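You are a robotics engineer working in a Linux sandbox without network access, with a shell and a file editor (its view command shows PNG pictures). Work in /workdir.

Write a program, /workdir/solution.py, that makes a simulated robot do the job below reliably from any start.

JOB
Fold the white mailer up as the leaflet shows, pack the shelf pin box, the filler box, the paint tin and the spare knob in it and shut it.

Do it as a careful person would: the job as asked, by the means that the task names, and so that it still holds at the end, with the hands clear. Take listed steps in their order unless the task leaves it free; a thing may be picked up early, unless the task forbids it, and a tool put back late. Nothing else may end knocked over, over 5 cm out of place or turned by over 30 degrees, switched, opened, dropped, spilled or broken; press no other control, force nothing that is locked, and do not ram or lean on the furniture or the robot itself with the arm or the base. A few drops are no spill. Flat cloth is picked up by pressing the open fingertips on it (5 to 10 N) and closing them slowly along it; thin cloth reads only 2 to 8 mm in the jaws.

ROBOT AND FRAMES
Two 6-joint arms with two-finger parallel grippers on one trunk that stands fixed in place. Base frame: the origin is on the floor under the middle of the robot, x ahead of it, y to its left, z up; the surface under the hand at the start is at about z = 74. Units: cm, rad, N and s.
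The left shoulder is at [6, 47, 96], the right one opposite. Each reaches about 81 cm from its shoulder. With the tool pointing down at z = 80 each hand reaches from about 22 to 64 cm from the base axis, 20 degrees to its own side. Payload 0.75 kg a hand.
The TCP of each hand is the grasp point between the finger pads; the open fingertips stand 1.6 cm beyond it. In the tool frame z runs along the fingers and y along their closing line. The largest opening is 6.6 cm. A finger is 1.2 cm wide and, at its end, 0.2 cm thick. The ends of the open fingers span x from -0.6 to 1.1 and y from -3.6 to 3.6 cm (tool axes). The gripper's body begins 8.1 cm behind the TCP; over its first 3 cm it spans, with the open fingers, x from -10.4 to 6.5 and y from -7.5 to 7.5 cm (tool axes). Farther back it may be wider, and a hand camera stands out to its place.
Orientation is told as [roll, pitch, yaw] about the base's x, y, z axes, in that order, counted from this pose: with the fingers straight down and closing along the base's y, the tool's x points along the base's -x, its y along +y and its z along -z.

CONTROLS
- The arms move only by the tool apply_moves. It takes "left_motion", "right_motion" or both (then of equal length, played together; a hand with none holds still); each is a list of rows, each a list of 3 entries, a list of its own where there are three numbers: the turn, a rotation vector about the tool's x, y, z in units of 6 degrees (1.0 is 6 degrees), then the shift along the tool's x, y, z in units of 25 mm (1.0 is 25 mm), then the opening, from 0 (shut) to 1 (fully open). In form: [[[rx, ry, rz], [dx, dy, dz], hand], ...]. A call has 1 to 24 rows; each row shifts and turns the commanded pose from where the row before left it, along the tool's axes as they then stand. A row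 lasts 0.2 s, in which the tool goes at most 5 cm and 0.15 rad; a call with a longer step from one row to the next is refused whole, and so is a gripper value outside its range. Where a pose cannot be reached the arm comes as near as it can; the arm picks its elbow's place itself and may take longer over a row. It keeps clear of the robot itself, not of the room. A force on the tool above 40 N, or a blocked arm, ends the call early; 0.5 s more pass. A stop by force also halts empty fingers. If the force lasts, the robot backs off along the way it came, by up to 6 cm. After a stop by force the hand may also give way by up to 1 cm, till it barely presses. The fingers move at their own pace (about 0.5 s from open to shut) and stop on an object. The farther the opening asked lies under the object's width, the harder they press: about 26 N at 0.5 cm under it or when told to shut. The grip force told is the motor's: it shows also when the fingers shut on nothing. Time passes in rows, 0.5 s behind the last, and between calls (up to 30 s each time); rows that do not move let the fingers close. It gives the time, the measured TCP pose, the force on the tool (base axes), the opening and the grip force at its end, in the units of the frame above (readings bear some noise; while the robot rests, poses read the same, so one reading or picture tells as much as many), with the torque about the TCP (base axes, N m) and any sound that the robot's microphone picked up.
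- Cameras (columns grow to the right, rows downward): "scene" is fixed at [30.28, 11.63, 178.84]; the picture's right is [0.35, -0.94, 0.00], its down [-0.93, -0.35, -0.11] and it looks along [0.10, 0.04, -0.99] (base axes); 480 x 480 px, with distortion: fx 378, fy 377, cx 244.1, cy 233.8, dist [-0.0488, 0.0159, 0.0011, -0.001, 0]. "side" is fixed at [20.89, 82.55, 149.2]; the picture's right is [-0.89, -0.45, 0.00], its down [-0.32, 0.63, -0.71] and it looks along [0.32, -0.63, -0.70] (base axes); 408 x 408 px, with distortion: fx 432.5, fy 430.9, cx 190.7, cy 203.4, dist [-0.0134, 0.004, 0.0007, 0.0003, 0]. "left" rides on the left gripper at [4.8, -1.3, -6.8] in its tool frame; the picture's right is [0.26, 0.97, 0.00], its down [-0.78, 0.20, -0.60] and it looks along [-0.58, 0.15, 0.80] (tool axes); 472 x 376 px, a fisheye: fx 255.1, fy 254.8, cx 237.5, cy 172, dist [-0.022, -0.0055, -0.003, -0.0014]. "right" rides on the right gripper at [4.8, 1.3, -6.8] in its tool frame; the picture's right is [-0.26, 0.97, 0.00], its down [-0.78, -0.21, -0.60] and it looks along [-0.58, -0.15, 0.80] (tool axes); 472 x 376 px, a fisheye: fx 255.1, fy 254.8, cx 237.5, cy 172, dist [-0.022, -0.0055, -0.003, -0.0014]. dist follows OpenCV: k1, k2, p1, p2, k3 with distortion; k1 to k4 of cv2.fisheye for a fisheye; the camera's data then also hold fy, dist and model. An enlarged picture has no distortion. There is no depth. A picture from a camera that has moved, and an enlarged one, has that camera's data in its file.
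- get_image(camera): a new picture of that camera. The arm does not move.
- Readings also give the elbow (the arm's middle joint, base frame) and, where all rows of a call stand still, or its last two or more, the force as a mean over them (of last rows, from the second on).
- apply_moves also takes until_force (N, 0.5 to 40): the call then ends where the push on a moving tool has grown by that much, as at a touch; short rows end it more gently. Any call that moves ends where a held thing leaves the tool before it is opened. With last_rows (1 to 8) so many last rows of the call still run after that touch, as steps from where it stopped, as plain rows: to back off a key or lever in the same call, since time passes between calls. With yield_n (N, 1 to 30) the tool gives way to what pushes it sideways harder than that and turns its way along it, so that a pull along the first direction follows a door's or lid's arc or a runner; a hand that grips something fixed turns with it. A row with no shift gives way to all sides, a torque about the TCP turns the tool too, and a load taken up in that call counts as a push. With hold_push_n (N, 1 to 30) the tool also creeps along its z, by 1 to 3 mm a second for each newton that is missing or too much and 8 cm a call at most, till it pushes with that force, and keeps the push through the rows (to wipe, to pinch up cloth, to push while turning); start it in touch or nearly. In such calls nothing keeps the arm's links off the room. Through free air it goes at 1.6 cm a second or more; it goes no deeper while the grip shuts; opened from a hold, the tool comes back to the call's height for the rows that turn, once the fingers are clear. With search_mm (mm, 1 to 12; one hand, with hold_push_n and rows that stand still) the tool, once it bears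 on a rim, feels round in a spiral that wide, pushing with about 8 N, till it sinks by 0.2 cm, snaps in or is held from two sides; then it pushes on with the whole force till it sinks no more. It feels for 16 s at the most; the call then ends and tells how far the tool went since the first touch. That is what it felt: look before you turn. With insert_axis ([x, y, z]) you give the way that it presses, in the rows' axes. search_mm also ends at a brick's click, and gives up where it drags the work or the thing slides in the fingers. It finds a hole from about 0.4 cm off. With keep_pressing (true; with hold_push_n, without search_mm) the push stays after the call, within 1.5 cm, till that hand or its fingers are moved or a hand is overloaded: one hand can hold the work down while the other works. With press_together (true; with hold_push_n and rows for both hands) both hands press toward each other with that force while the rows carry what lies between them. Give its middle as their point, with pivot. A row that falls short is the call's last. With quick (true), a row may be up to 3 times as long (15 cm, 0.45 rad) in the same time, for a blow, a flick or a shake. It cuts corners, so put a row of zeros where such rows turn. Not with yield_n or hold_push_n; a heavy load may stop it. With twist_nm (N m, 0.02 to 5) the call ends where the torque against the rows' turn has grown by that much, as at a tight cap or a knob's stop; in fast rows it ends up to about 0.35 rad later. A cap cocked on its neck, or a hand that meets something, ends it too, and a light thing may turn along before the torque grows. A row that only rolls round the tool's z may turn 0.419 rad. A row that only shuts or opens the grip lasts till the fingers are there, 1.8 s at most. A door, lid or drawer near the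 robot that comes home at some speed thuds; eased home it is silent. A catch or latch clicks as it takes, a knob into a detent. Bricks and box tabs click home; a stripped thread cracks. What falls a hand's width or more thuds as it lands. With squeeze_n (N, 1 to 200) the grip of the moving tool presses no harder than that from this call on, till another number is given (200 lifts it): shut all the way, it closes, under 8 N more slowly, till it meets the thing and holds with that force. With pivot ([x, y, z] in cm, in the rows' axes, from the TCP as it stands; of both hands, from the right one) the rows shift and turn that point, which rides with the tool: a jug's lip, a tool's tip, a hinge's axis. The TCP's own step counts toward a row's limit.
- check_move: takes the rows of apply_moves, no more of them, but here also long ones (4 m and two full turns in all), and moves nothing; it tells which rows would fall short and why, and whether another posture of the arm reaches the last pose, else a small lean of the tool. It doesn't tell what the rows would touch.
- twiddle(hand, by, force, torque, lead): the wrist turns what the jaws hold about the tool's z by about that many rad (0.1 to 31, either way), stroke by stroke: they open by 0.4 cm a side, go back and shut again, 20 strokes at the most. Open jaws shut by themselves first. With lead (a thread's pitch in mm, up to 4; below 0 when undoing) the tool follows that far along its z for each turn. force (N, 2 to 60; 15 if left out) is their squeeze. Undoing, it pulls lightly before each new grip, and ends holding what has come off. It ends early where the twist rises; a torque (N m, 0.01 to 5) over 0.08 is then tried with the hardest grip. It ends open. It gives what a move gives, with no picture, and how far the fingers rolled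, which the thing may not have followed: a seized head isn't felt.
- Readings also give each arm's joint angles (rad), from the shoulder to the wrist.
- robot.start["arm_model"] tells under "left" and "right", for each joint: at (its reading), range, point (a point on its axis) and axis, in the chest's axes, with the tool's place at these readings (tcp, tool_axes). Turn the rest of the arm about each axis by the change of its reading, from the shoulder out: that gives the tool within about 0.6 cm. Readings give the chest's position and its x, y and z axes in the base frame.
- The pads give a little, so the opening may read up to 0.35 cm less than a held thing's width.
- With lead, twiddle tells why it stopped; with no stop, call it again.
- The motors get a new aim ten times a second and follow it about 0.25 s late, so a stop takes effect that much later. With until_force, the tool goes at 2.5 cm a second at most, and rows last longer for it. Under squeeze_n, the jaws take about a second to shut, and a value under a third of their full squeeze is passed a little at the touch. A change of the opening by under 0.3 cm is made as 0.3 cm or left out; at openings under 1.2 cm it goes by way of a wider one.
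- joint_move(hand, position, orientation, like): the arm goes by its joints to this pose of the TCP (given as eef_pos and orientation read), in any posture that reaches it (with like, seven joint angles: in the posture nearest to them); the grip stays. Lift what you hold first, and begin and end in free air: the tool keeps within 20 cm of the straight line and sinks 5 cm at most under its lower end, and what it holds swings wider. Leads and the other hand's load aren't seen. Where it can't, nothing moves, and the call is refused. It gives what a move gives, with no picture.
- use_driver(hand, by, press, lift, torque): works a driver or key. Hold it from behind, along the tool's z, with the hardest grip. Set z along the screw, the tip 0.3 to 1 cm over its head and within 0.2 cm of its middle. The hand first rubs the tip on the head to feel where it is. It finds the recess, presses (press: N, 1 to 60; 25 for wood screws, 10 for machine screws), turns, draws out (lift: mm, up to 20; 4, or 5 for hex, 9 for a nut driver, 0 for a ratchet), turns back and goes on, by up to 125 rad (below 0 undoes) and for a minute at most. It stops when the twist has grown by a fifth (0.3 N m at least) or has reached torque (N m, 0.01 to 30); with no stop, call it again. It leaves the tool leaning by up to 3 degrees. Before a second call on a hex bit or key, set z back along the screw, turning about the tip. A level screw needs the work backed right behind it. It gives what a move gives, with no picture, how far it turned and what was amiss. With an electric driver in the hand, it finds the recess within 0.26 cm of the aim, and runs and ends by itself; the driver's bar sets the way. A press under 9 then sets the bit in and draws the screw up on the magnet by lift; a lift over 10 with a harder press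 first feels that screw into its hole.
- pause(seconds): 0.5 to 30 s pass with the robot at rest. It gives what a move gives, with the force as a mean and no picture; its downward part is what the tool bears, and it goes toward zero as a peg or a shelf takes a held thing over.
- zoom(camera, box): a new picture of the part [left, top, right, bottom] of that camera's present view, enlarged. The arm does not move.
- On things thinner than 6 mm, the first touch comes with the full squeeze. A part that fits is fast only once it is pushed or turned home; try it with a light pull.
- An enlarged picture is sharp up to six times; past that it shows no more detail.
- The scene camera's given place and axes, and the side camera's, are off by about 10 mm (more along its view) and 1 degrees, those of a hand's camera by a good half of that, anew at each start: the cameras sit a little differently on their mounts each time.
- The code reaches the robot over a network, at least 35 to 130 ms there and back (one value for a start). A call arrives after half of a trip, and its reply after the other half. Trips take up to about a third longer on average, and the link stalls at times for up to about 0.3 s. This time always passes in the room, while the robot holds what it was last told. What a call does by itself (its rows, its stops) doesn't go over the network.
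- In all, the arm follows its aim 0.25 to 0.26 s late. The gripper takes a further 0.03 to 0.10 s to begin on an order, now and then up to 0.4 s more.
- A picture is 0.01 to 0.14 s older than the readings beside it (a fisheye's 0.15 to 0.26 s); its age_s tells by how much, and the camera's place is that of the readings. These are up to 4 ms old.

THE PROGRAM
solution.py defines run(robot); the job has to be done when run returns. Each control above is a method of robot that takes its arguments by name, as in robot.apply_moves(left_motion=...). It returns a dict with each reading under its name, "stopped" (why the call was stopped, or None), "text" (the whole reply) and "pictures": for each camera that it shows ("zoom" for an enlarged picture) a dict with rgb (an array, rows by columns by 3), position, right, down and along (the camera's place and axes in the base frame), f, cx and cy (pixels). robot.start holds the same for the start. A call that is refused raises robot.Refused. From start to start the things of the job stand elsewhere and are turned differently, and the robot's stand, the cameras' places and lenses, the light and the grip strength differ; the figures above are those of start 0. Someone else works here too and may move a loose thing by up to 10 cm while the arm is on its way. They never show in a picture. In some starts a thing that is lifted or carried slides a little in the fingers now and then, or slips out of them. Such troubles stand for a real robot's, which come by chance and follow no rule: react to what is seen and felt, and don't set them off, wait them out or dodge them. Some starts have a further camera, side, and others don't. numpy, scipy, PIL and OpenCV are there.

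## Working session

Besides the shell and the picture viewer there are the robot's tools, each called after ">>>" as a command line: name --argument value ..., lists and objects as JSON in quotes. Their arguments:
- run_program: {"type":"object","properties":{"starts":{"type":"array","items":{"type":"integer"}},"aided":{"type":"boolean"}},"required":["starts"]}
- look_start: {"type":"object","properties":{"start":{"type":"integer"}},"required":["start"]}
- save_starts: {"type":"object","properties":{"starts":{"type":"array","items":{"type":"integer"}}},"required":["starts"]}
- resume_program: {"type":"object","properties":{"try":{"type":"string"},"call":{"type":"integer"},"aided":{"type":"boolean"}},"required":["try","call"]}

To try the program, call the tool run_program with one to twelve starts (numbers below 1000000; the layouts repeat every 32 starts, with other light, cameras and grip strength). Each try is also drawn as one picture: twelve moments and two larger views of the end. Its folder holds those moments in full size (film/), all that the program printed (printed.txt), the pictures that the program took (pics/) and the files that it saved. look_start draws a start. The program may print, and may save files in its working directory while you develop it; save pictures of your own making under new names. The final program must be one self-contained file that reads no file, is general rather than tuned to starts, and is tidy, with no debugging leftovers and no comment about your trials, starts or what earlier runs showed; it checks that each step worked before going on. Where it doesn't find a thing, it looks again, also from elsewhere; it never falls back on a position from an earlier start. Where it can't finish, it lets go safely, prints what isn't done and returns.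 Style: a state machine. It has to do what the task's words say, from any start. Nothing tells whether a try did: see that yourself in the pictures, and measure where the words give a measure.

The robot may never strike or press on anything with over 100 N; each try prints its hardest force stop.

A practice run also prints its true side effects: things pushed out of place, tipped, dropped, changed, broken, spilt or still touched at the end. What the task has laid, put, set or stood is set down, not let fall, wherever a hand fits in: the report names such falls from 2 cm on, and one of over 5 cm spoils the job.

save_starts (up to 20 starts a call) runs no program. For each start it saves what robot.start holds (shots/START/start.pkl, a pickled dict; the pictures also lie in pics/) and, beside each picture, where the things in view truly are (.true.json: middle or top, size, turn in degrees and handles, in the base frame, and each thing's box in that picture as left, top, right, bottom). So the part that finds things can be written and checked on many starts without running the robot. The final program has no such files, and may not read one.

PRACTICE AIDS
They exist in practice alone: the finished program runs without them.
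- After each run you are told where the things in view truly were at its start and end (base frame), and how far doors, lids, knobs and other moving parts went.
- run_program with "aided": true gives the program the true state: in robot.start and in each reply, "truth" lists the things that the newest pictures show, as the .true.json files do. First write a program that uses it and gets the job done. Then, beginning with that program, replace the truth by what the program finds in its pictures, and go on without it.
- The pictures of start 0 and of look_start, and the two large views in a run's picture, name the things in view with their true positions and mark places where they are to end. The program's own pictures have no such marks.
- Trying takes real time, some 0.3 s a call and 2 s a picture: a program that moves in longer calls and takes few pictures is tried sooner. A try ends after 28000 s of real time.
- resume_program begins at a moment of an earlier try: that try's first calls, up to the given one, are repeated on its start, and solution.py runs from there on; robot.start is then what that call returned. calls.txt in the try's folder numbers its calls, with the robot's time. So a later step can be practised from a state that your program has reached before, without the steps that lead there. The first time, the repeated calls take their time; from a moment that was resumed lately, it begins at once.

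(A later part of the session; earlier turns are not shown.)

```bash
cd /workdir && cat src/75_pack.py
```

```text
# ---------------------------------------------------------------- the things to pack

GROUND = TABLE + .3    # about where things stand: on the table, in the tray or in the mailer
WOOD = np.array([1.15, .97, .72])    # the table's colour in white light
COMPASS = np.c_[np.cos(np.arange(24) * 15 * DEG), np.sin(np.arange(24) * 15 * DEG)]


def tints(picture, camera, clear, bare):
    """How warm, how green and how bright each pixel is, gauged by the wood at the bare points of the table."""
    rgb = cv2.GaussianBlur(picture['rgb'].astype(np.float32), (0, 0), 1.2)
    pixels = 6 * np.unique(np.round(project(picture, camera, bare[np.linalg.norm(bare - camera[:3, 3], axis=1) < 55]) / 6), axis=0)
    wood = np.vstack([sample(rgb, pixels)[sample(clear, pixels) > .99], 200 * WOOD]) + 1
    wood = wood[wood[:, 0] > .6 * np.percentile(wood[:, 0], 80)]
    rgb = np.log(rgb / np.median(wood[np.argsort(wood[:, 2] / wood[:, 0])[:len(wood) * 3 // 4 + 1]], 0) * WOOD + .03)
    return rgb[..., 0] - rgb[..., 2], rgb[..., 1] - rgb[..., ::2].mean(2), rgb.mean(2)


class Item:
    """A thing to pack. Its frame lies under its middle, with x along it; sizes lists the ways in which it can lie."""

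    def __init__(self, name, sizes, slot, colours, level):
        self.name, self.sizes, self.colours, self.level = name, sizes, colours, level
        self.slot = pose(spin(2, np.pi / 2), (*slot, 2 * HALF))
        self.size, self.frame, self.packed = sizes[0], None, False
        self.last, self.missed = None, []    # where it was seen last, and where a close look did not show it
        self.slack = 0.                      # how much of the room round the fingers is given up to get at it

    @property
    def round(self):
        return self.size[0] == self.size[1]

    def misses(self, point):
        return sum(np.linalg.norm(point[:2] - place) < 3 for place in self.missed)

    def opening(self, grip):
        return min(OPEN, self.size[int(abs(grip[1, 1]) > .5)] + 2.3 - min(self.slack, .9))

    def fits(self, gap):
        return gap < OPEN - .3 and any(abs(gap - width) < .7 for width in self.size[:2])

    def outline(self, size=None):
        length, width, height = size or self.size
        ring = COMPASS if length == width else COMPASS / abs(COMPASS).max(1, keepdims=True)
        return np.vstack([np.insert(ring * [length / 2, width / 2], 2, z, 1) for z in (0, height)])

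    def turns(self):
        """The turns about the upright that leave its shape as it is."""
        return pose(spin(2, np.arange(0, 360, 20 if self.round else 180) * DEG))

    def grips(self):
        """The hand's possible poses in the thing's frame."""
        turns = [spin(2, turn * DEG) @ spin(0, aside * DEG) @ spin(1, lean * DEG) @ DOWN
                 for turn in range(0, 360, 20 if self.round else 180)
                 for aside in ((0,) if self.round else (-7, 0, 7)) for lean in range(-40, 41, 5)]
        return [pose(R, max(1, self.size[2] - 1.2) * EZ + .4 * R[:, 2]) for R in turns]

    def blobs(self, tint, clear):
        """The pixels of each patch that has this thing's colour."""
        for mask in self.colours(*tint):
            mask = cv2.morphologyEx((mask * clear).astype(np.uint8), cv2.MORPH_CLOSE, disc(3))
            cv2.drawContours(mask, [c for c in cv2.findContours(mask, cv2.RETR_LIST, cv2.CHAIN_APPROX_NONE)[0] if len(c) < 100], -1, 1, 3)
            count, labels, stats, _ = cv2.connectedComponentsWithStats(opened(mask, 9).astype(np.uint8))
            for k in range(1, count):
                if 120 < stats[k, 4] < 15000 and self.level[0] < np.median(tint[2][labels == k]) < self.level[1]:
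                    yield np.argwhere(labels == k)[:, ::-1]

    def find(self, picture, camera, clear, tint, near):
        """Fits the thing's silhouette to each such patch and takes the best and nearest fit, if there is a good one."""
        table, fits = project(picture, camera, GRID).reshape(-1, 2), []
        for blob in self.blobs(tint, clear):
            start = GRID.reshape(-1, 3)[np.linalg.norm(table - blob.mean(0), axis=1).argmin()]
            extent, scale = (blob @ COMPASS.T).max(0), np.linalg.norm(start - camera[:3, 3]) / picture['f']
            if not .3 < len(blob) * scale ** 2 / (self.sizes[0][0] * self.sizes[0][1]) < 2.2:
                continue
            for size, yaw in itertools.product(self.sizes, (0, .8, 1.6, 2.4)):
                def frame(z):
                    return pose(spin(2, yaw + z[2]), (start[0] + z[0], start[1] + z[1], GROUND + z[3]))

                def misfit(z):
                    pixels = project(picture, camera, apply(frame(z), self.outline(size)))
                    return np.r_[((pixels @ COMPASS.T).max(0) + z[4] - extent) * scale, 1.5 * z[3], .3 * z[4]]
                fit = least_squares(misfit, np.zeros(5), max_nfev=15)
                odd = (.12 * (size != self.sizes[0]) + .006 * np.linalg.norm(start[:2] - near[:2])
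                       + .05 * self.misses(start))
                fits.append((np.sqrt(fit.cost / 12) + odd, size, frame(fit.x)))
        error, size, frame = min(fits, key=lambda fit: fit[0], default=(np.inf, None, None))
        if error < .4:
            self.size, self.frame, self.last, self.error = size, frame, frame[:3, 3], error
        return error < .4


class Knob(Item):
    """Stands on its wide head, with its narrow foot up."""

    def outline(self, size=None):
        points = super().outline(size)
        if (size or self.size) == self.sizes[0]:
            points = np.where(points[:, 2:] > 0, points * [.57, .57, 1], points + .55 * EZ)
        return points

    def fits(self, gap):
        return .7 < gap < 3.5


def make_items():
    def plain(warm, green, level):
        return (warm > np.where(level > -.3, -.22, -.14)) & (abs(green) < .12) & ((warm < .32) | (level < -1.5))

    def banded(*tint):
        mask = opened(plain(*tint), 5).astype(np.uint8)
        return [plain(*tint), cv2.morphologyEx(mask, cv2.MORPH_CLOSE, disc(13))]

    return [Item('paint tin', [(3.5, 3.5, 2.2), (3.5, 2.2, 3.5)], (-.6, 2.4), banded, (-.9, 9)),
            Knob('spare knob', [(3, 3, 2.2), (2.8, 2.2, 2.7)], (-.6, -1.3), lambda *c: [plain(*c), plain(*c) & (c[2] < -1.3)], (-9, -.75)),
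            Item('filler box', [(7.2, 2.4, 1.8), (7.2, 1.8, 2.4)], (-4.2, .4), lambda warm, green, _: [warm - 4 * green > .6], (-9, 9)),
            Item('shelf pin box', [(5.2, 3.6, 2), (5.2, 2, 3.6)], (3.6, .5), lambda _, green, __: [green > .17], (-9, 9))]


def lean_of(grip):
    return tuple(grip[2, :2].round(2))


def pick_poses(frames, grip):
    """Where the hand looks from, where it grips and how far it lifts."""
    at = frames @ grip
    return np.stack([at @ shift(z=-6.5), at, shift(z=7) @ at], -3)


class Packer(Folder):

    def __init__(self, robot):
        super().__init__(robot)
        self.items = make_items()
        self.carried = None    # the hand's side, the thing and where it was gripped

    def place_strokes(self, item, side):
        """The ways in which a hand can lower the thing into its slot."""
        others = [apply(other.slot, other.outline()) for other in self.items if other.packed]
        strokes, gap = [], item.size[1] + .5
        for grip in item.grips():
            T = shift(z=.2) @ item.slot @ grip
            stroke = Stroke([shift(0, -5, 10) @ T, shift(z=7.5) @ T, T], gap, self.box.angles, ('floor',), grip=grip)
            stroke.ease = min([stroke.clearance(side) - .3] + [finger_distance(apply(inv(T), p), gap).min() + .5 for p in others])
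            if stroke.ease > 0:
                strokes.append(stroke)
        return strokes

    def clutter(self, item):
        """Points on everything around the thing."""
        rim = along_lines([np.vstack([TRAY, TRAY[:1]])[:, :2] * .97], 1)[0] + 1.25 * EZ
        return np.vstack([apply(on_table(self.room.tray), rim), self.room.tall[self.room.tall[:, 1] < 30], apply(self.box.frame, card(self.box.angles)[::3])]
                         + [apply(other.frame, other.outline()[::2]) for other in self.items if other is not item and other.frame is not None])

    def pick_ease(self, arm, item, frames, grip, clutter):
        """How easily the arm takes the thing so from each of the frames, in each of its turns (negative: not at all)."""
        poses = pick_poses(frames[..., None, :, :] @ item.turns(), grip)
        ease = np.minimum(reach_margin(arm.side, poses, 1) - .03, .25) * 4
        if (ease > 0).any():
            near = apply(inv(poses[ease > 0, 1]), clutter)
            room = np.minimum(finger_distance(near, item.opening(grip)) + item.slack / 4, body_distance(arm.side, near) - 1).min(-1)
            over = arm_distance(arm.side, inverse(arm.side, poses[ease > 0, :2]), clutter[clutter[:, 2] > TABLE + 5]).min(-1)
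            ease[ease > 0] = np.min([ease[ease > 0], room, (over - 1) / 2], 0)
        return ease

    def best_pick(self, arm, item, frame, grip, clutter):
        """The best of those for one frame, and the frame turned to suit."""
        ease = self.pick_ease(arm, item, frame, grip, clutter)
        return ease.max(), frame @ item.turns()[ease.argmax()]

    def place_options(self, arm, item):
        """For each lean of the grip, the arm's easiest way to lower the thing into its slot, and how easy it is."""
        frame = self.box.frame
        options = [(min(4 * (self.margin(arm, stroke, frame) - .03), .3 + stroke.ease), stroke) for stroke in self.place_strokes(item, arm.side)]
        options = sorted([option for option in options if option[0] > 0 and self.is_free(arm, option[1], frame)], key=lambda option: option[0])
        return list({lean_of(stroke.grip): (ease, stroke) for ease, stroke in options}.values())

    def best_transfer(self, arm, item, options, clutter):
        """The arm's easiest way to pack the thing: its ease, its stroke and the frame to pick from."""
        ways = [(min(ease, pick_ease), stroke, turned) for ease, stroke in options
                for pick_ease, turned in [self.best_pick(arm, item, item.frame, stroke.grip, clutter)]]
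        return max(ways, key=lambda way: way[0] + .3 * way[1].ease * (way[0] > 0), default=(-1, None, None))

    def best_relay(self, giver, item, options, clutter):
        """How this arm can set the thing down for the other to pack: the frame to pick from, the grip and that place."""
        for turn in (0, np.pi / 2)[:1 + (item.size[0] < OPEN - 1)]:
            grips = pose(spin(2, turn)) @ list({lean_of(grip): grip for grip in item.grips() if abs(grip[1, 1]) > .999}.values())
            picks = [(ease, frame, grip) for grip in grips for ease, frame in [self.best_pick(giver, item, item.frame, grip, clutter)] if ease > 0]
            if picks and options:
                break
        else:
            return None
        spots = np.meshgrid(np.arange(self.room.front + 6, 52, 2), np.arange(-16, 21, 2), np.arange(0, 1 if item.round else 180, 30) * DEG)
        places = shift(z=GROUND - TABLE) @ on_table(np.stack(spots, -1).reshape(-1, 3))
        beside = abs(apply(inv(places), clutter[clutter[:, 2] < TABLE + 5])[..., :2]) - np.divide(item.size[:2], 2)
        places = places[np.maximum(*columns(beside)).min(1) > 1.3]
        eases = np.max([np.minimum(ease, self.pick_ease(giver.partner, item, places, stroke.grip, clutter).max(1))
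                        for ease, stroke in options], 0)
        places, eases = places[eases > .1], eases[eases > .1]
        if not len(places):
            return None
        eases = np.array([np.minimum(np.minimum(eases, ease), self.pick_ease(giver, item, places, grip, clutter).max(1)) for ease, _, grip in picks])
        i, k = np.unravel_index((eases + .5 * (eases > 0) * [[abs(grip[2, 2])] for _, _, grip in picks]).argmax(), eases.shape)
        _, frame, grip = picks[i]
        return (frame, grip, self.best_pick(giver, item, places[k], grip, clutter)[1]) if eases[i, k] > 0 else None

    def spot_items(self, arm, items, near):
        """Takes a picture with this hand; gives those of the things that it shows."""
        picture = arm.picture()
        view = picture, arm.pose() @ arm.mount, clear_of_fingers(picture, arm.mount)
        tint = tints(*view, GRID[(self.room.free > 3) & (abs(GRID[..., 0] - self.room.front - 21) < 18)])
        self.spot_tray(*view, tint[0])
        return [item for item in items if item.find(*view, tint, near)]

    def spot_tray(self, picture, camera, clear, warm):
        view, was = TopView(picture, camera), self.room.tray
        evidence = view.seen * sample(clear * (warm < -.3) - clear * (warm > .3), view.pixels)
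        spot, score = view.find(evidence, [TRAY], was, 14, was[2] + np.arange(-30, 31, 3) * DEG)
        if score > .52:
            self.room.place_tray(spot)

    def seek(self, item):
        """Looks for a thing where it was last, in the tray, and all round; one that is nowhere else fell into the mailer."""
        tray = self.room.tray[:2]
        last = tray if item.last is None else item.last[:2]
        for place in [last, tray, *(last + 11 * COMPASS[::4]), self.box.spot[:2], *(last + 24 * COMPASS[2::4])]:
            arm = self.right if place[1] < 6 else self.left
            poses = self.vantages(arm, np.r_[place, TABLE], 29, 34)[0]
            if len(poses):
                self.make_room(arm)
                self.travel(arm, min(poses[:25], key=lambda T: (T @ arm.mount)[2, :3] @ SIGHT), OPEN, 1)
                if item in self.spot_items(arm, [other for other in self.items if other.frame is None and not other.packed], place):
                    return
        item.packed = item.last is not None and self.over_mailer(item.last, 2)
        if not item.packed:
            item.missed = []
            raise Trouble('the %s is not in sight' % item.name)

    def take(self, arm, item, frame, grip):
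        """Looks at the thing from close by and picks it up; False if it has to be planned for anew."""
        self.make_room(arm)
        for _ in range(4):
            self.travel(arm, pick_poses(frame, grip)[0], OPEN, 1)
            if not self.spot_items(arm, [item], frame[:, 3]):
                item.missed.append(frame[:2, 3])
                if item.misses(frame[:, 3]) > 2:    # it has been seen here again and again from farther off
                    break
                item.frame = None
                return False
            aimed_at, frame = frame, min(item.frame @ item.turns(), key=lambda F: np.linalg.norm(F[:3, 0] - frame[:3, 0]))
            if np.linalg.norm(gap_between(aimed_at, frame) * [1, 1, 1, 5, 5, 5]) < 1.5:
                break
            if reach_margin(arm.side, pick_poses(frame, grip), 1) < 0:
                return False
        _, at, lifted = pick_poses(frame, grip)
        for T in (at @ shift(z=-2.5), at):
            arm.line(T, item.opening(grip), speed=1.2)
            arm.settle()
        arm.jaws(0, 10, 7)
        item.frame = None
        if not item.fits(arm.gap):
            raise Trouble('the %s is not between the fingers' % item.name)
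        arm.gripping, item.offset = True, shift(*(inv(at) @ arm.pose())[:3, 3] * [1, 0, 1])
        self.carried = arm.side, item, at
        self.note('taken', arm=arm, snap=False)
        arm.line(lifted)
        return True

    def put_down(self, arm, item, poses):
        """Goes down through the poses and lets go, making sure first that the thing is still held."""
        for T, speed in zip(poses[-2:], (2, 1)):
            bore = arm.force[2]
            arm.line(T @ item.offset, speed=speed)
            if not item.fits(arm.gap):
                raise Trouble('the %s has slipped out' % item.name)
            if arm.force[2] < max(bore, 0) + 10:
                arm.settle()
        arm.gripping, self.carried = False, None
        arm.jaws(arm.gap + .8)
        self.note('put', arm=arm)
        arm.line(shift(z=8) @ arm.aimed_pose())

    def put_back(self):
        """After trouble on the way: sets a thing that is still held down where it came from, or notes where it fell."""
        side, item, at = self.carried
        arm = self.arms[side]
        arm.wait(1)
        item.last, item.missed = arm.pose()[:3, 3], []
        if item.fits(arm.gap):
            arm.resync()
            arm.gripping, item.last = True, at[:3, 3]
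            self.travel(arm, shift(z=7) @ at, 0, 1)
            self.put_down(arm, item, [shift(z=7) @ at, at])
        self.carried = None

    def over_mailer(self, point, margin=0.):
        return within(PANELS['floor'].outline, apply(inv(self.box.frame), [point])[:, :2], -margin)[0]

    def pack(self, item):
        """Takes the thing a step nearer to its slot: finds it, packs it, hands it over or brings the mailer to suit."""
        if item.frame is None:
            return self.seek(item)
        clutter = self.clutter(item)
        options = {arm: self.place_options(arm, item) for arm in self.arms.values()}
        (ease, stroke, frame), arm = max([(self.best_transfer(arm, item, options[arm], clutter), arm) for arm in options],
                                         key=lambda way: way[0][0])
        if ease > 0:
            if self.take(arm, item, frame, stroke.grip):
                self.travel(arm, self.box.frame @ stroke.poses[0], 0, 1)
                self.box.disturb(.4, 1.5)
                if not self.box.look(arm):
                    self.box.disturb(3, 8)
                    self.overview(arm)
                    self.travel(arm, self.box.frame @ stroke.poses[0], 0, 1)
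                self.put_down(arm, item, self.box.frame @ stroke.poses)
                item.packed = True
            return
        if self.over_mailer(item.frame[:3, 3]):
            item.slot, item.frame, item.packed = inv(self.box.frame) @ item.frame, None, True
            return
        for arm in (self.right, self.left):
            way = self.best_relay(arm, item, options[arm.partner], clutter)
            if way:
                frame, grip, place = way
                if self.take(arm, item, frame, grip):
                    poses = pick_poses(place, grip)[:0:-1]
                    self.travel(arm, poses[0], 0, 1)
                    self.put_down(arm, item, poses)
                    item.frame = place
                return
        strokes = self.place_strokes(item, 'left')
        item.frame, item.slack = None if item.slack else item.frame, item.slack + .3
        self.make_room(self.left)
        self.bring(strokes, self.suitable(strokes) * (SPOTS[..., 1] > min(self.box.spot[1] + 9, 36)))
```

```bash
cd /workdir && cat src/80_job.py src/30_vision.py
```

```text
# ---------------------------------------------------------------- the job

class GiveUp(Exception):
    """A part of the job has been tried often enough."""


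class Job(Closer):
    """The state machine. A state makes one stroke at a time, and names the next state once its part is seen to be done."""

    PARTS = {'prepare': 'getting ready', 'find': 'finding the mailer', 'stand_walls': 'standing the front and back walls up',
             'turn_ears': 'turning the ears in', 'close_sides': 'closing the sides', 'pack_things': 'packing the things',
             'fold_wings': "folding the lid's wings", 'fold_tuck': 'folding the tuck flap', 'shut_lid': 'shutting the lid'}

    def __init__(self, robot):
        super().__init__(robot)
        self.state, self.upset = 'prepare', None
        self.tries = collections.Counter()
        self.folded = set()

    def attempt(self, what, most):
        self.tries[what] += 1
        if self.tries[what] > most:
            raise GiveUp('too many tries (%s)' % what)

    def unfolded(self, names, least, most_tries):
        """The first of these creases that has not yet been seen at the least angle; late tries are judged more mildly."""
        for name in names:
            late = self.tries[name] >= most_tries - 1
            if self.box.angles[name] > least - 6 * late and (late or self.box.doubt[name] < 7.5):
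                self.folded.add(name)
            if name not in self.folded:
                self.attempt(name, most_tries)
                return name
        return None

    def sprung(self, names, least):
        """Those of the creases that are now under the least angle, and so have to be folded again."""
        sprung = {name for name in names if self.box.angles[name] < least}
        self.folded -= sprung
        return sprung

    def sides(self):
        """The mailer's sides, that toward the left arm first."""
        return 'RL' if np.sin(self.box.spot[2]) > 0 else 'LR'

    # the states

    def prepare(self):
        for arm in self.arms.values():
            arm.calibrate()
        return 'find'

    def find(self):
        self.survey(np.array([46, 28]), 32 + 10 * self.setbacks, np.arange(-180, 180, 5) * DEG)
        return 'stand_walls'

    def stand_walls(self):
        angles, wall = self.box.angles, self.unfolded(['front', 'back'], 73, 13)
        if wall is None:
            return 'turn_ears'
        ears = [wall + ' ear ' + n for n in SIGN]
        ear = max(ears, key=angles.get)
        strokes = self.wall_strokes(angles, wall, ear[-1])
        if angles[wall] > 30:
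            self.bend(self.choose(strokes))
        elif angles[ear] > RAISED and (self.handles(angles) or any(self.possible(self.fitting(strokes), self.box.frame, .08))):
            self.bend(self.choose(strokes, lambda: [self.wall_strokes({**angles, wall: 38, ear: 31}, wall, ear[-1])]))
        else:
            self.pry(self.best_pry(ears))
        return 'stand_walls'

    def turn_ears(self):
        angles = self.box.angles
        ear = self.unfolded([wall + ' ear ' + n for n in self.sides() for wall in ('back', 'front')], 73, 5)
        if ear is None:
            return 'close_sides'
        n = ear[-1]

        def later():
            groups = [self.ear_strokes({**angles, ear: 88}, 'front', n)] if ear.startswith('back') else []
            if 'front ear ' + OPPOSITE[n] in self.folded:
                groups += [self.tilt_strokes({**angles, **dict.fromkeys(EARS, 88)}, side) for side in SIGN]
            return groups
        self.sweep(self.choose(self.ear_strokes(angles, PANELS[ear].parent, n), later))
        return 'turn_ears'

    def close_sides(self):
        angles = self.box.angles
        n = next((n for n in self.sides() if 'outer ' + n not in self.box.locked), None)
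        if n is None:
            return 'pack_things'
        outer, top, inner = (angles[name] for name in side_names(n))
        if outer > 80 and top + inner > 150:
            self.box.lock(closed_side(n))
            return 'close_sides'
        if self.sprung(EARS, 62):
            return 'turn_ears'
        self.sprung(['outer ' + n], 15)
        flat = self.unfolded(['outer ' + n, 'outer ' + OPPOSITE[n]], 15, 5)
        if flat:
            self.bend(self.choose(self.tilt_strokes(angles, flat[-1]), lambda: [self.tilt_strokes(angles, OPPOSITE[flat[-1]])]), 0)
        else:
            self.attempt('side ' + n, 5)
            self.roll(self.choose((self.reroll_strokes if top > 25 else self.roll_strokes)(angles, n)))
        return 'close_sides'

    def pack_things(self):
        item = next((item for item in self.items if not item.packed), None)
        if item is None:
            return 'fold_wings'
        self.attempt(item.name, 16)
        self.pack(item)
        return 'pack_things'

    def fold_wings(self):
        angles, wing = self.box.angles, self.unfolded(['wing ' + n for n in self.sides()], 88, 5)
        if wing is None:
            return 'fold_tuck'
        if angles[wing] < 15:
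            self.bend(self.choose(self.crease_strokes(angles, wing[-1]), lambda: [self.wing_strokes({**angles, wing: 33}, wing[-1])]), 0)
            return 'fold_wings'
        ready = {**angles, wing: 95}
        last = 'wing ' + OPPOSITE[wing[-1]] in self.folded
        self.sweep(self.choose(self.wing_strokes(angles, wing[-1], 161 if angles[wing] < 70 else 170),
                               lambda: [self.tuck_strokes(ready), self.shut_strokes({**ready, 'tuck': 60})] if last else []))
        return 'fold_wings'

    def fold_tuck(self):
        angles = self.box.angles
        if not self.unfolded(['tuck'], 42, 5):
            return 'shut_lid'
        shuts = self.shut_strokes({**angles, 'tuck': 60})
        self.choose(shuts, lambda: [self.tuck_strokes(angles)])    # a folded tuck leaves little room to drag the mailer by
        self.bend(self.choose(self.tuck_strokes(angles), lambda: [shuts], modest=True), 5)
        return 'fold_tuck'

    def shut_lid(self):
        if self.box.angles['lid'] < 30 and self.sprung(['wing L', 'wing R'], 76):
            return 'fold_wings'
        self.attempt('lid', 6)
        return None if self.shut(self.choose(self.shut_strokes(self.box.angles), modest=True)) else 'shut_lid'

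    # trouble

    def let_all_go(self):
        if self.carried:
            self.put_back()
        for arm in self.arms.values():
            if arm.reading[2, 3] < TABLE + 16 or arm.gripping:
                self.back_off(arm)

    def recover(self):
        """Frees the hands and finds the mailer and its folds anew, if need be with the scene camera."""
        box, was = self.box, self.box.spot.copy()
        self.let_all_go()
        if self.room is None or self.setbacks > 2:
            for arm in self.arms.values():
                self.park(arm)
        if self.room is not None:
            self.make_room(self.left)
            try:
                self.check(self.left, 18, 3, 10)
            except Trouble:
                self.park(self.left)
                self.survey(box.spot, 22, box.spot[2] + np.arange(-60, 61, 5) * DEG * min(self.setbacks, 3))
        self.sure = isinstance(self.upset, Unseen) and np.linalg.norm((box.spot - was) * [1, 1, 15]) < 1.2
        self.upset = None

    def step(self):
        try:
            if self.upset:
                self.recover()
            self.state = getattr(self, self.state)()
            self.setbacks, self.sure = 0, False
        except (Trouble, ValueError, self.robot.Refused) as trouble:
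            print('Trouble while %s: %s' % (self.PARTS[self.state], trouble))
            self.upset, self.setbacks = trouble, self.setbacks + 1
            self.attempt(self.PARTS[self.state], 9)

    def run(self):
        try:
            while self.state:
                self.step()
            print('The mailer is folded, packed and shut.')
        except GiveUp as why:
            parts = list(self.PARTS)
            print('Giving up after %s. Not done: %s.' % (why, '; '.join(self.PARTS[part] for part in parts[parts.index(self.state):])))
        for last_step in [self.let_all_go] * bool(self.state) + [lambda: self.make_room(self.right), lambda: self.make_room(self.left)]:
            try:
                last_step()
            except (Trouble, self.robot.Refused) as trouble:
                print('While drawing the hands back:', trouble)


def run(robot):
    Job(robot).run()


# ---------------------------------------------------------------- pictures

def lens(picture, points):
    """The pixels of points given in the camera's axes."""
    x, y, z = np.moveaxis(points, -1, 0)
    model, k = picture.get('model'), picture.get('dist')
    if model == 'fisheye':
        r = np.hypot(x, y) + 1e-9
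        t = np.minimum(np.arctan2(r, z), 1.45)
        scale = t * np.polyval([k[3], k[2], k[1], k[0], 1], t * t) / r
        u, v = x * scale, y * scale
    else:
        u, v = x / np.maximum(z, 1e-3), y / np.maximum(z, 1e-3)
        if k is not None:
            r2 = np.minimum(u * u + v * v, 2)
            scale = np.polyval([k[4], k[1], k[0], 1], r2)
            u, v = (u * scale + 2 * k[2] * u * v + k[3] * (r2 + 2 * u * u),
                    v * scale + k[2] * (r2 + 2 * v * v) + 2 * k[3] * u * v)
    return np.stack([picture['cx'] + picture['f'] * u, picture['cy'] + picture.get('fy', picture['f']) * v], -1)


def camera_pose(data):
    u, _, vt = np.linalg.svd(np.c_[data['right'], data['down'], data['along']])
    return pose(u @ vt, data['position'])


def project(picture, camera, points):
    return lens(picture, (points - camera[:3, 3]) @ camera[:3, :3])


def sample(image, pixels):
    flat = pixels.reshape(-1, 2).astype(np.float32)
    padded = np.vstack([flat, np.zeros((512 - len(flat) % 512, 2), np.float32)]).reshape(-1, 512, 2)
    values = cv2.remap(image, padded, None, cv2.INTER_LINEAR, borderMode=cv2.BORDER_REPLICATE)
    return values.reshape(-1, *image.shape[2:])[:len(flat)].reshape(*pixels.shape[:-1], *image.shape[2:])


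def disc(size):
    return cv2.getStructuringElement(cv2.MORPH_ELLIPSE, (size, size))


def clear_of_robot(rgb):
    """1 where the picture shows neither the black robot nor its own border."""
    bright = rgb.max(2)
    dark = (bright < .3 * np.percentile(bright, 90)).astype(np.uint8)
    clear = 1 - cv2.dilate(cv2.morphologyEx(dark, cv2.MORPH_OPEN, disc(11)), disc(9))
    clear[:3] = clear[-3:] = clear[:, :3] = clear[:, -3:] = 0
    return clear.astype(np.float32)


def across(pixels, along, outward):
    """Unit normals of lines in the picture, pointing to the outward side."""
    n = unit((along - pixels)[:, ::-1] * [1, -1])
    return n * np.where(((outward - pixels) * n).sum(1) < 0, -1, 1)[:, None]


def strongest(change, strength, s, reach):
    """For profiles along lines, the best peak of the change near the middle: its offset and its strength."""
    peak = (change[:, 1:-1] >= change[:, :-2]) & (change[:, 1:-1] > change[:, 2:])
    score = np.where(peak, np.minimum(strength[:, 1:-1], .35) * np.exp(-.5 * (s[1:-1] / reach) ** 2), 0)
    i, row = score.argmax(1) + 1, np.arange(len(change))
    a, b, c = change[row, i - 1], change[row, i], change[row, i + 1]
    return s[i] + .25 * np.clip((a - c) / (a - 2 * b + c - 1e-6), -1, 1), np.where(score.max(1) > 0, strength[row, i], 0)


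def profiles(image, pixels, normals, reach):
    """Offsets along the normals, and the picture's values a pixel before and a pixel beyond each."""
    s = np.arange(-reach - 1.5, reach + 1.6, .5)
    values = sample(image, pixels[:, None] + s[:, None] * normals[:, None])
    return s[2:-2], values[:, :-4], values[:, 4:]


def robust_step(J, misfit, weight, scale, z):
    """A step of robust least squares for values z with a unit prior; gives the new z and its covariance."""
    step = np.zeros(len(z))
    for _ in range(3):
        w = weight / (1 + ((misfit - J @ step) / scale) ** 2) ** 2 / scale ** 2
        H = (J.T * w) @ J + np.eye(len(z))
        step = np.linalg.solve(H, (J.T * w) @ misfit - z)
    return z + step, np.linalg.inv(H)


def find_mount(picture, side, gap):
    """A hand camera's pose in its hand's frame, from the outline of the open fingers."""
    s = 1 if side == 'left' else -1
    nominal = camera_pose(dict(position=np.array([4.8, -1.3 * s, -6.8]) - TIP, right=[.26 * s, .97, 0],
                               down=[-.78, .205 * s, -.6], along=[-.58, .15 * s, .8]))
    lines = [((-.34, 0, 0), (.34, 0, 0), (0, -1, 0)), ((-.557, .019, -.2), (-2.593, .576, -6), (-1, -1, 0)),
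             ((.571, .382, -.4), (1.243, 1.714, -3.6), (1, 0, .3))]
    points, along, outward = (np.vstack(part) for part in zip(*[
        (np.linspace(a, b, 12) * [1, y, 1] + [0, y * gap / 2, 0], np.tile(np.subtract(b, a) * [1, y, 1], (12, 1)),
         np.tile(np.multiply(n, [1, y, 1]), (12, 1))) for y in (1, -1) for a, b, n in lines]))
    image = picture['rgb'].max(2).astype(np.float32)
    spread = np.r_[[.6] * 3, [.6 * DEG] * 3]

    def see(z, where=points):
        return project(picture, nudged(nominal, z * spread), where)

    z = np.zeros(6)
    normals = -across(see(z), see(z, points + .01 * along), see(z, points + .01 * outward))
    grid = np.stack(np.meshgrid(*[np.arange(-1.8, 1.81, .2)] * 3), -1).reshape(-1, 3)
    pixels = project(picture, nominal, points - grid[:, None])
    level = np.log(cv2.GaussianBlur(image, (0, 0), 1.5) + 15)
    contrast = np.minimum(sample(level, pixels - 4 * normals) - sample(level, pixels + 4 * normals), .8)
    z[:3] = grid[contrast.sum(1).argmax()] / spread[:3]
    for reach in (8, 8, 5, 5, 3, 3):
        pixels = see(z)
        offsets, before, beyond = profiles(image, pixels, normals, reach)
        offset, strength = strongest(before - beyond, (before - beyond) / (before + 12), offsets, reach)
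        J = np.stack([((see(z + e) - pixels) * normals).sum(1) / .01 for e in .01 * np.eye(6)], 1)
        z, _ = robust_step(J, offset, strength > .2, max(.6, reach / 2 - 1), z)
    return nudged(nominal, z * spread)


SIGHT = unit([0, -.25, 1])    # the way in which a hand camera sees best past its fingers


def clear_of_fingers(picture, mount):
    """1 where a hand camera sees past its open fingers."""
    clear = np.zeros(picture['rgb'].shape[:2], np.float32)
    cv2.circle(clear, (int(picture['cx']), int(picture['cy'])), int(picture['f']), 1, -1)
    clear[:5] = clear[-5:] = clear[:, :5] = clear[:, -5:] = 0
    for finger in np.split(finger_corners(OPEN), 2):
        finger = np.vstack([finger, finger[2:] - 1.5 * EZ, finger[2] * [1, .55, 1]])
        cv2.fillConvexPoly(clear, cv2.convexHull(project(picture, mount, finger).astype(np.int32)), 0)
    return cv2.erode(clear, disc(15))


# ---------------------------------------------------------------- the mailer in a picture

def edge_points(lines):
    parts = [along_lines(lines(panel), EDGE_STEP) for panel in PANELS.values()]
    return (np.vstack([p[0] for p in parts]), np.vstack([p[1] for p in parts]),
            np.repeat(np.arange(len(parts)), [len(p[0]) for p in parts]))


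def crease_line(panel):
    corners = panel.outline - panel.crease[:2]
    reach = (corners @ panel.axis[:2])[corners @ panel.out[:2] < .3]
    return [panel.crease[:2] + np.outer([reach.min(), reach.max()], panel.axis[:2])] if panel.parent else []


EDGE_STEP = .35
CUT, CUT_NORMAL, CUT_OWNER = edge_points(lambda panel: panel.cuts)
CREASE, _, CREASE_OWNER = edge_points(crease_line)
CREASE_PARENT = np.array([INDEX[PANELS[NAMES[i]].parent] for i in CREASE_OWNER])


def ray_hits(moves, eye, points):
    """Where along the rays from the eye (0) through the points (1) each panel is met; inf where it is not."""
    hits = np.full((len(NAMES), len(points)), np.inf)
    for i, panel in enumerate(PANELS.values()):
        R, p = moves[i, :3, :3], moves[i, :3, 3]
        start, ray = (eye - p) @ R, (points - eye) @ R
        for z in (0, 2 * HALF):
            t = (z - start[2]) / (ray[:, 2] + 1e-12)
            met = within(panel.outline, start[:2] + t[:, None] * ray[:, :2]) & (t > 0)
            hits[i] = np.where(met, np.minimum(hits[i], t), hits[i])
    return hits


def edges_in_sight(moves, eye):
    """The mailer's edges as an eye sees them.

    Gives points, their lines' directions, the way across from the card's face, the panels that carry them,
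    whether the dark core of a cut lies beside them, and how surely they show.
    """
    points, up = moved(moves, CUT, CUT_OWNER), moves[CUT_OWNER, :3, 2]
    out = np.einsum('nij,nj->ni', moves[CUT_OWNER, :3, :3], CUT_NORMAL)
    facing, core = dot(unit(eye - points), up), dot(unit(eye - points), out) > .2
    near, steep, core = up * HALF * np.sign(facing), abs(facing[:, 0]) > .12, core[:, 0]
    parts = [(points + near, np.cross(up, out), np.where(core[:, None], -near, out), CUT_OWNER, CUT_OWNER, core, steep | core, ~steep),
             (points - near, np.cross(up, out), near, CUT_OWNER, CUT_OWNER, core, core, core)]
    points, first, second = moved(moves, CREASE, CREASE_OWNER), moves[CREASE_PARENT, :3, 2], moves[CREASE_OWNER, :3, 2]
    along, sight, inward = unit(np.cross(first, second)), unit(eye - points), unit(first + second)
    out = unit(np.cross(along, sight))
    out *= -np.sign(dot(out, inward))
    rim, valley = dot(sight, first) * dot(sight, second) < 0, dot(sight, first) > 0
    points += HALF * np.where(rim, out, np.where(valley, inward / np.maximum(dot(inward, first), .5), -inward))
    bent, never = dot(first, second)[:, 0] < .85, np.zeros(len(points), bool)
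    parts.append((points, along, out, CREASE_PARENT, CREASE_OWNER, never, bent, never))
    points, along, out, owner, joined, core, shown, backed = map(np.concatenate, zip(*parts))
    inside = np.r_[np.zeros(2 * len(CUT), bool), ~rim[:, 0]]
    points, along, out, owner, joined, core, backed, inside = (a[shown] for a in (points, along, out, owner, joined, core, backed, inside))
    hits = ray_hits(moves, eye, points)
    hits[owner, np.arange(len(points))] = hits[joined, np.arange(len(points))] = np.inf
    over = np.isfinite(hits.min(0)) | inside
    sure = np.where(over, np.where(core, .7, .25), np.where(backed, .25, 1))
    return [a[hits.min(0) > .995] for a in (points, along, out, owner, core, sure)]


class Sight:
    """How the mailer's cuts and creases appear in a picture.

    Its values z, each with a unit prior, are the mailer's slide and turn on the table,
    the camera's shift and its turn about a pivot, and the creases' angles.
    """

    def __init__(self, picture, clear, camera, pivot, angles, spread):
        self.picture, self.clear, self.camera, self.pivot, self.angles, self.spread = picture, clear, camera, pivot, angles, spread

    def state(self, z):
        """The move that corrects the camera's pose in the mailer's frame, and the angles."""
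        x = z * self.spread
        move = pose(spin(2, x[2]), [x[0], x[1], 0]) @ pose(p=x[3:6]) @ about(self.pivot, x[6:9])
        return move, {name: self.angles[name] + d / DEG for name, d in zip(NAMES[1:], x[9:])}

    def view(self, z, flow=True):
        """The edge points in the picture: pixels, normals, weights, dark cores, and how the pixels move with z."""
        move, angles = self.state(z)
        camera, moves = move @ self.camera, placed(angles)
        edges = edges_in_sight(moves, camera[:3, 3])
        pixels = project(self.picture, camera, edges[0])
        seen = (sample(self.clear, pixels) > .99) & (unit(edges[0] - camera[:3, 3]) @ camera[:3, 2] > .15)
        pixels, points, along, out, owner, core, sure = (a[seen] for a in (pixels, *edges))
        slope = np.stack([project(self.picture, camera, points + .01 * e) - pixels for e in np.eye(3)], -1) / .01
        along, out = np.einsum('nij,knj->kni', slope, np.array([along, out]))
        weight = np.clip(np.linalg.norm(along, axis=1) * EDGE_STEP / 4, 0, 1) * sure
        J, self.owner = None, owner
        if flow:
            pivot = apply(move, [self.pivot])[0]
            flow = [0 * points - EX, 0 * points - EY, np.cross(points, EZ)]
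            flow += [0 * points - move[:3, i] for i in range(3)] + [np.cross(points - pivot, move[:3, i]) for i in range(3)]
            flow += [np.cross(moves[i, :3, :3] @ panel.axis, points - apply(moves[i], [panel.crease])) * CARRIED[i, owner, None]
                     for i, panel in enumerate(PANELS.values()) if i]
            J = np.einsum('nij,knj->nik', slope, np.array(flow)) * self.spread
        return pixels, across(pixels, pixels + along, pixels + out), weight, core, J

    def promise(self):
        """How much doubt a picture from here would leave in each value."""
        _, normals, weight, _, J = self.view(0 * self.spread)
        J = np.einsum('ni,nik->nk', normals, J)
        return np.sqrt(np.diag(np.linalg.inv((J.T * weight ** 2 / 4) @ J + np.eye(len(self.spread))))) * self.spread


class EdgeFit(Sight):
    """Fits the mailer's cuts and creases to a picture."""

    def __init__(self, picture, *prior):
        super().__init__(picture, clear_of_robot(picture['rgb']), *prior)
        rgb = cv2.GaussianBlur(picture['rgb'].astype(np.float32), (0, 0), .6) + 6
        soft = np.log(cv2.GaussianBlur(rgb, (0, 0), 1))
        warmth, pixels = soft[..., 0] - soft[..., 2], project(picture, self.camera, card(self.angles))
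        pale = np.percentile(np.r_[sample(warmth, pixels)[sample(self.clear, pixels) > .99], warmth.mean()], 30)
        pale = np.clip(1.6 - 4 * abs(warmth - pale), .4, 1).astype(np.float32)
        self.image = np.dstack([rgb[..., ::2], pale, self.clear])
        coarse = cv2.GaussianBlur(self.image, (0, 0), 2.2)
        self.coarse = np.dstack([np.log(coarse[..., 1]), 1.5 * np.log(coarse[..., 0] / coarse[..., 1]), coarse[..., 2], self.clear])

    def steps(self, pixels, normals, core, reach):
        """How far along each normal the pale card ends, and how clearly (0 to 1)."""
        offsets, before, beyond = profiles(self.image, pixels, normals, reach)
        fall = (before - beyond)[..., :2]
        change = np.where(core[:, None], fall[..., 1], np.linalg.norm(fall, axis=-1) / 1.2)
        pale = np.maximum(before[..., 2], np.c_[before[:, :2, 2], before[:, :-2, 2]])
        strength = change / np.maximum(before[..., 1], beyond[..., 1]) * pale * (before[..., 3] * beyond[..., 3] > .99)
        offset, strength = strongest(change, strength, offsets, reach)
        return offset, np.clip((strength - .05) / .12, 0, 1)

    def guesses(self, z0):
        """The best of many random values around z0, judged by the contrast across the edges."""
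        pixels, normals, weight, _, J = self.view(z0)
        if len(pixels) < 20:
            return []
        every = slice(None, None, len(pixels) // 250 + 1)
        pixels, normals, weight, J = pixels[every], normals[every], weight[every] * every.step, J[every]
        rng = np.random.default_rng(0)
        Z = rng.normal(size=(3000, len(z0))) * 1.2 - z0
        for k in range(4):
            at = pixels + np.moveaxis(J @ Z.T, -1, 0)
            inner, outer = sample(self.coarse, at - 4 * normals), sample(self.coarse, at + 4 * normals)
            contrast = np.clip(np.linalg.norm((inner - outer)[..., :2], axis=-1), 0, .5) * inner[..., 2] * inner[..., 3] * outer[..., 3]
            best = Z[np.argsort(.15 * ((Z + z0) ** 2).sum(1) - contrast @ weight)[:25]]
            Z = np.vstack([best, np.repeat(best, 40, 0) + rng.normal(size=(1000, len(z0))) * .4 / (k + 1)])
        return [z0 + best[i] for i in (0, 10, 24)]

    def refine(self, z, reaches=(12, 8, 5, 5, 3, 3, 2, 2)):
        for reach in reaches:
            pixels, normals, weight, core, J = self.view(z)
            if len(pixels) < 20:
                return None
            offset, clarity = self.steps(pixels, normals, core, reach)
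            z, covariance = robust_step(np.einsum('ni,nik->nk', normals, J), offset, weight * clarity / 4, max(.7, reach / 2.5), z)
        good = weight * clarity * np.exp(-offset ** 2)
        return dict(z=z, covariance=covariance * np.outer(self.spread, self.spread), pixels=pixels, good=good, weight=weight, owner=self.owner,
                    share=good.sum() / weight.sum(), score=good.sum() - .3 * weight.sum() - .5 * z @ z)

    def rough_score(self, z):
        pixels, normals, weight, core, _ = self.view(z, False)
        if len(pixels) < 20:
            return -np.inf
        offset, clarity = self.steps(pixels, normals, core, 4)
        return weight @ (clarity * np.exp(-offset ** 2 / 9) - .3) - .5 * z @ z

    def solve(self):
        """The best fit; each crease that is in much doubt is then tried at all its likely angles."""
        start = np.zeros(len(self.spread))
        fits = [fit for fit in map(self.refine, [start] + self.guesses(start)) if fit]
        best = max(fits, key=lambda fit: fit['score'], default=None)
        for i in np.flatnonzero(self.spread[9:] > 5 * DEG) + 9 if best else ():
            trials = np.tile(best['z'], (int(min(6 * self.spread[i] / (3 * DEG), 45)), 1))
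            trials[:, i] = np.linspace(-3, 3, len(trials))
            z = max(trials, key=self.rough_score)
            if abs(z[i] - best['z'][i]) * self.spread[i] > 3 * DEG:
                best = max([best, self.refine(z, (5, 5, 3, 2, 2)) or best], key=lambda fit: fit['score'])
        return best
```

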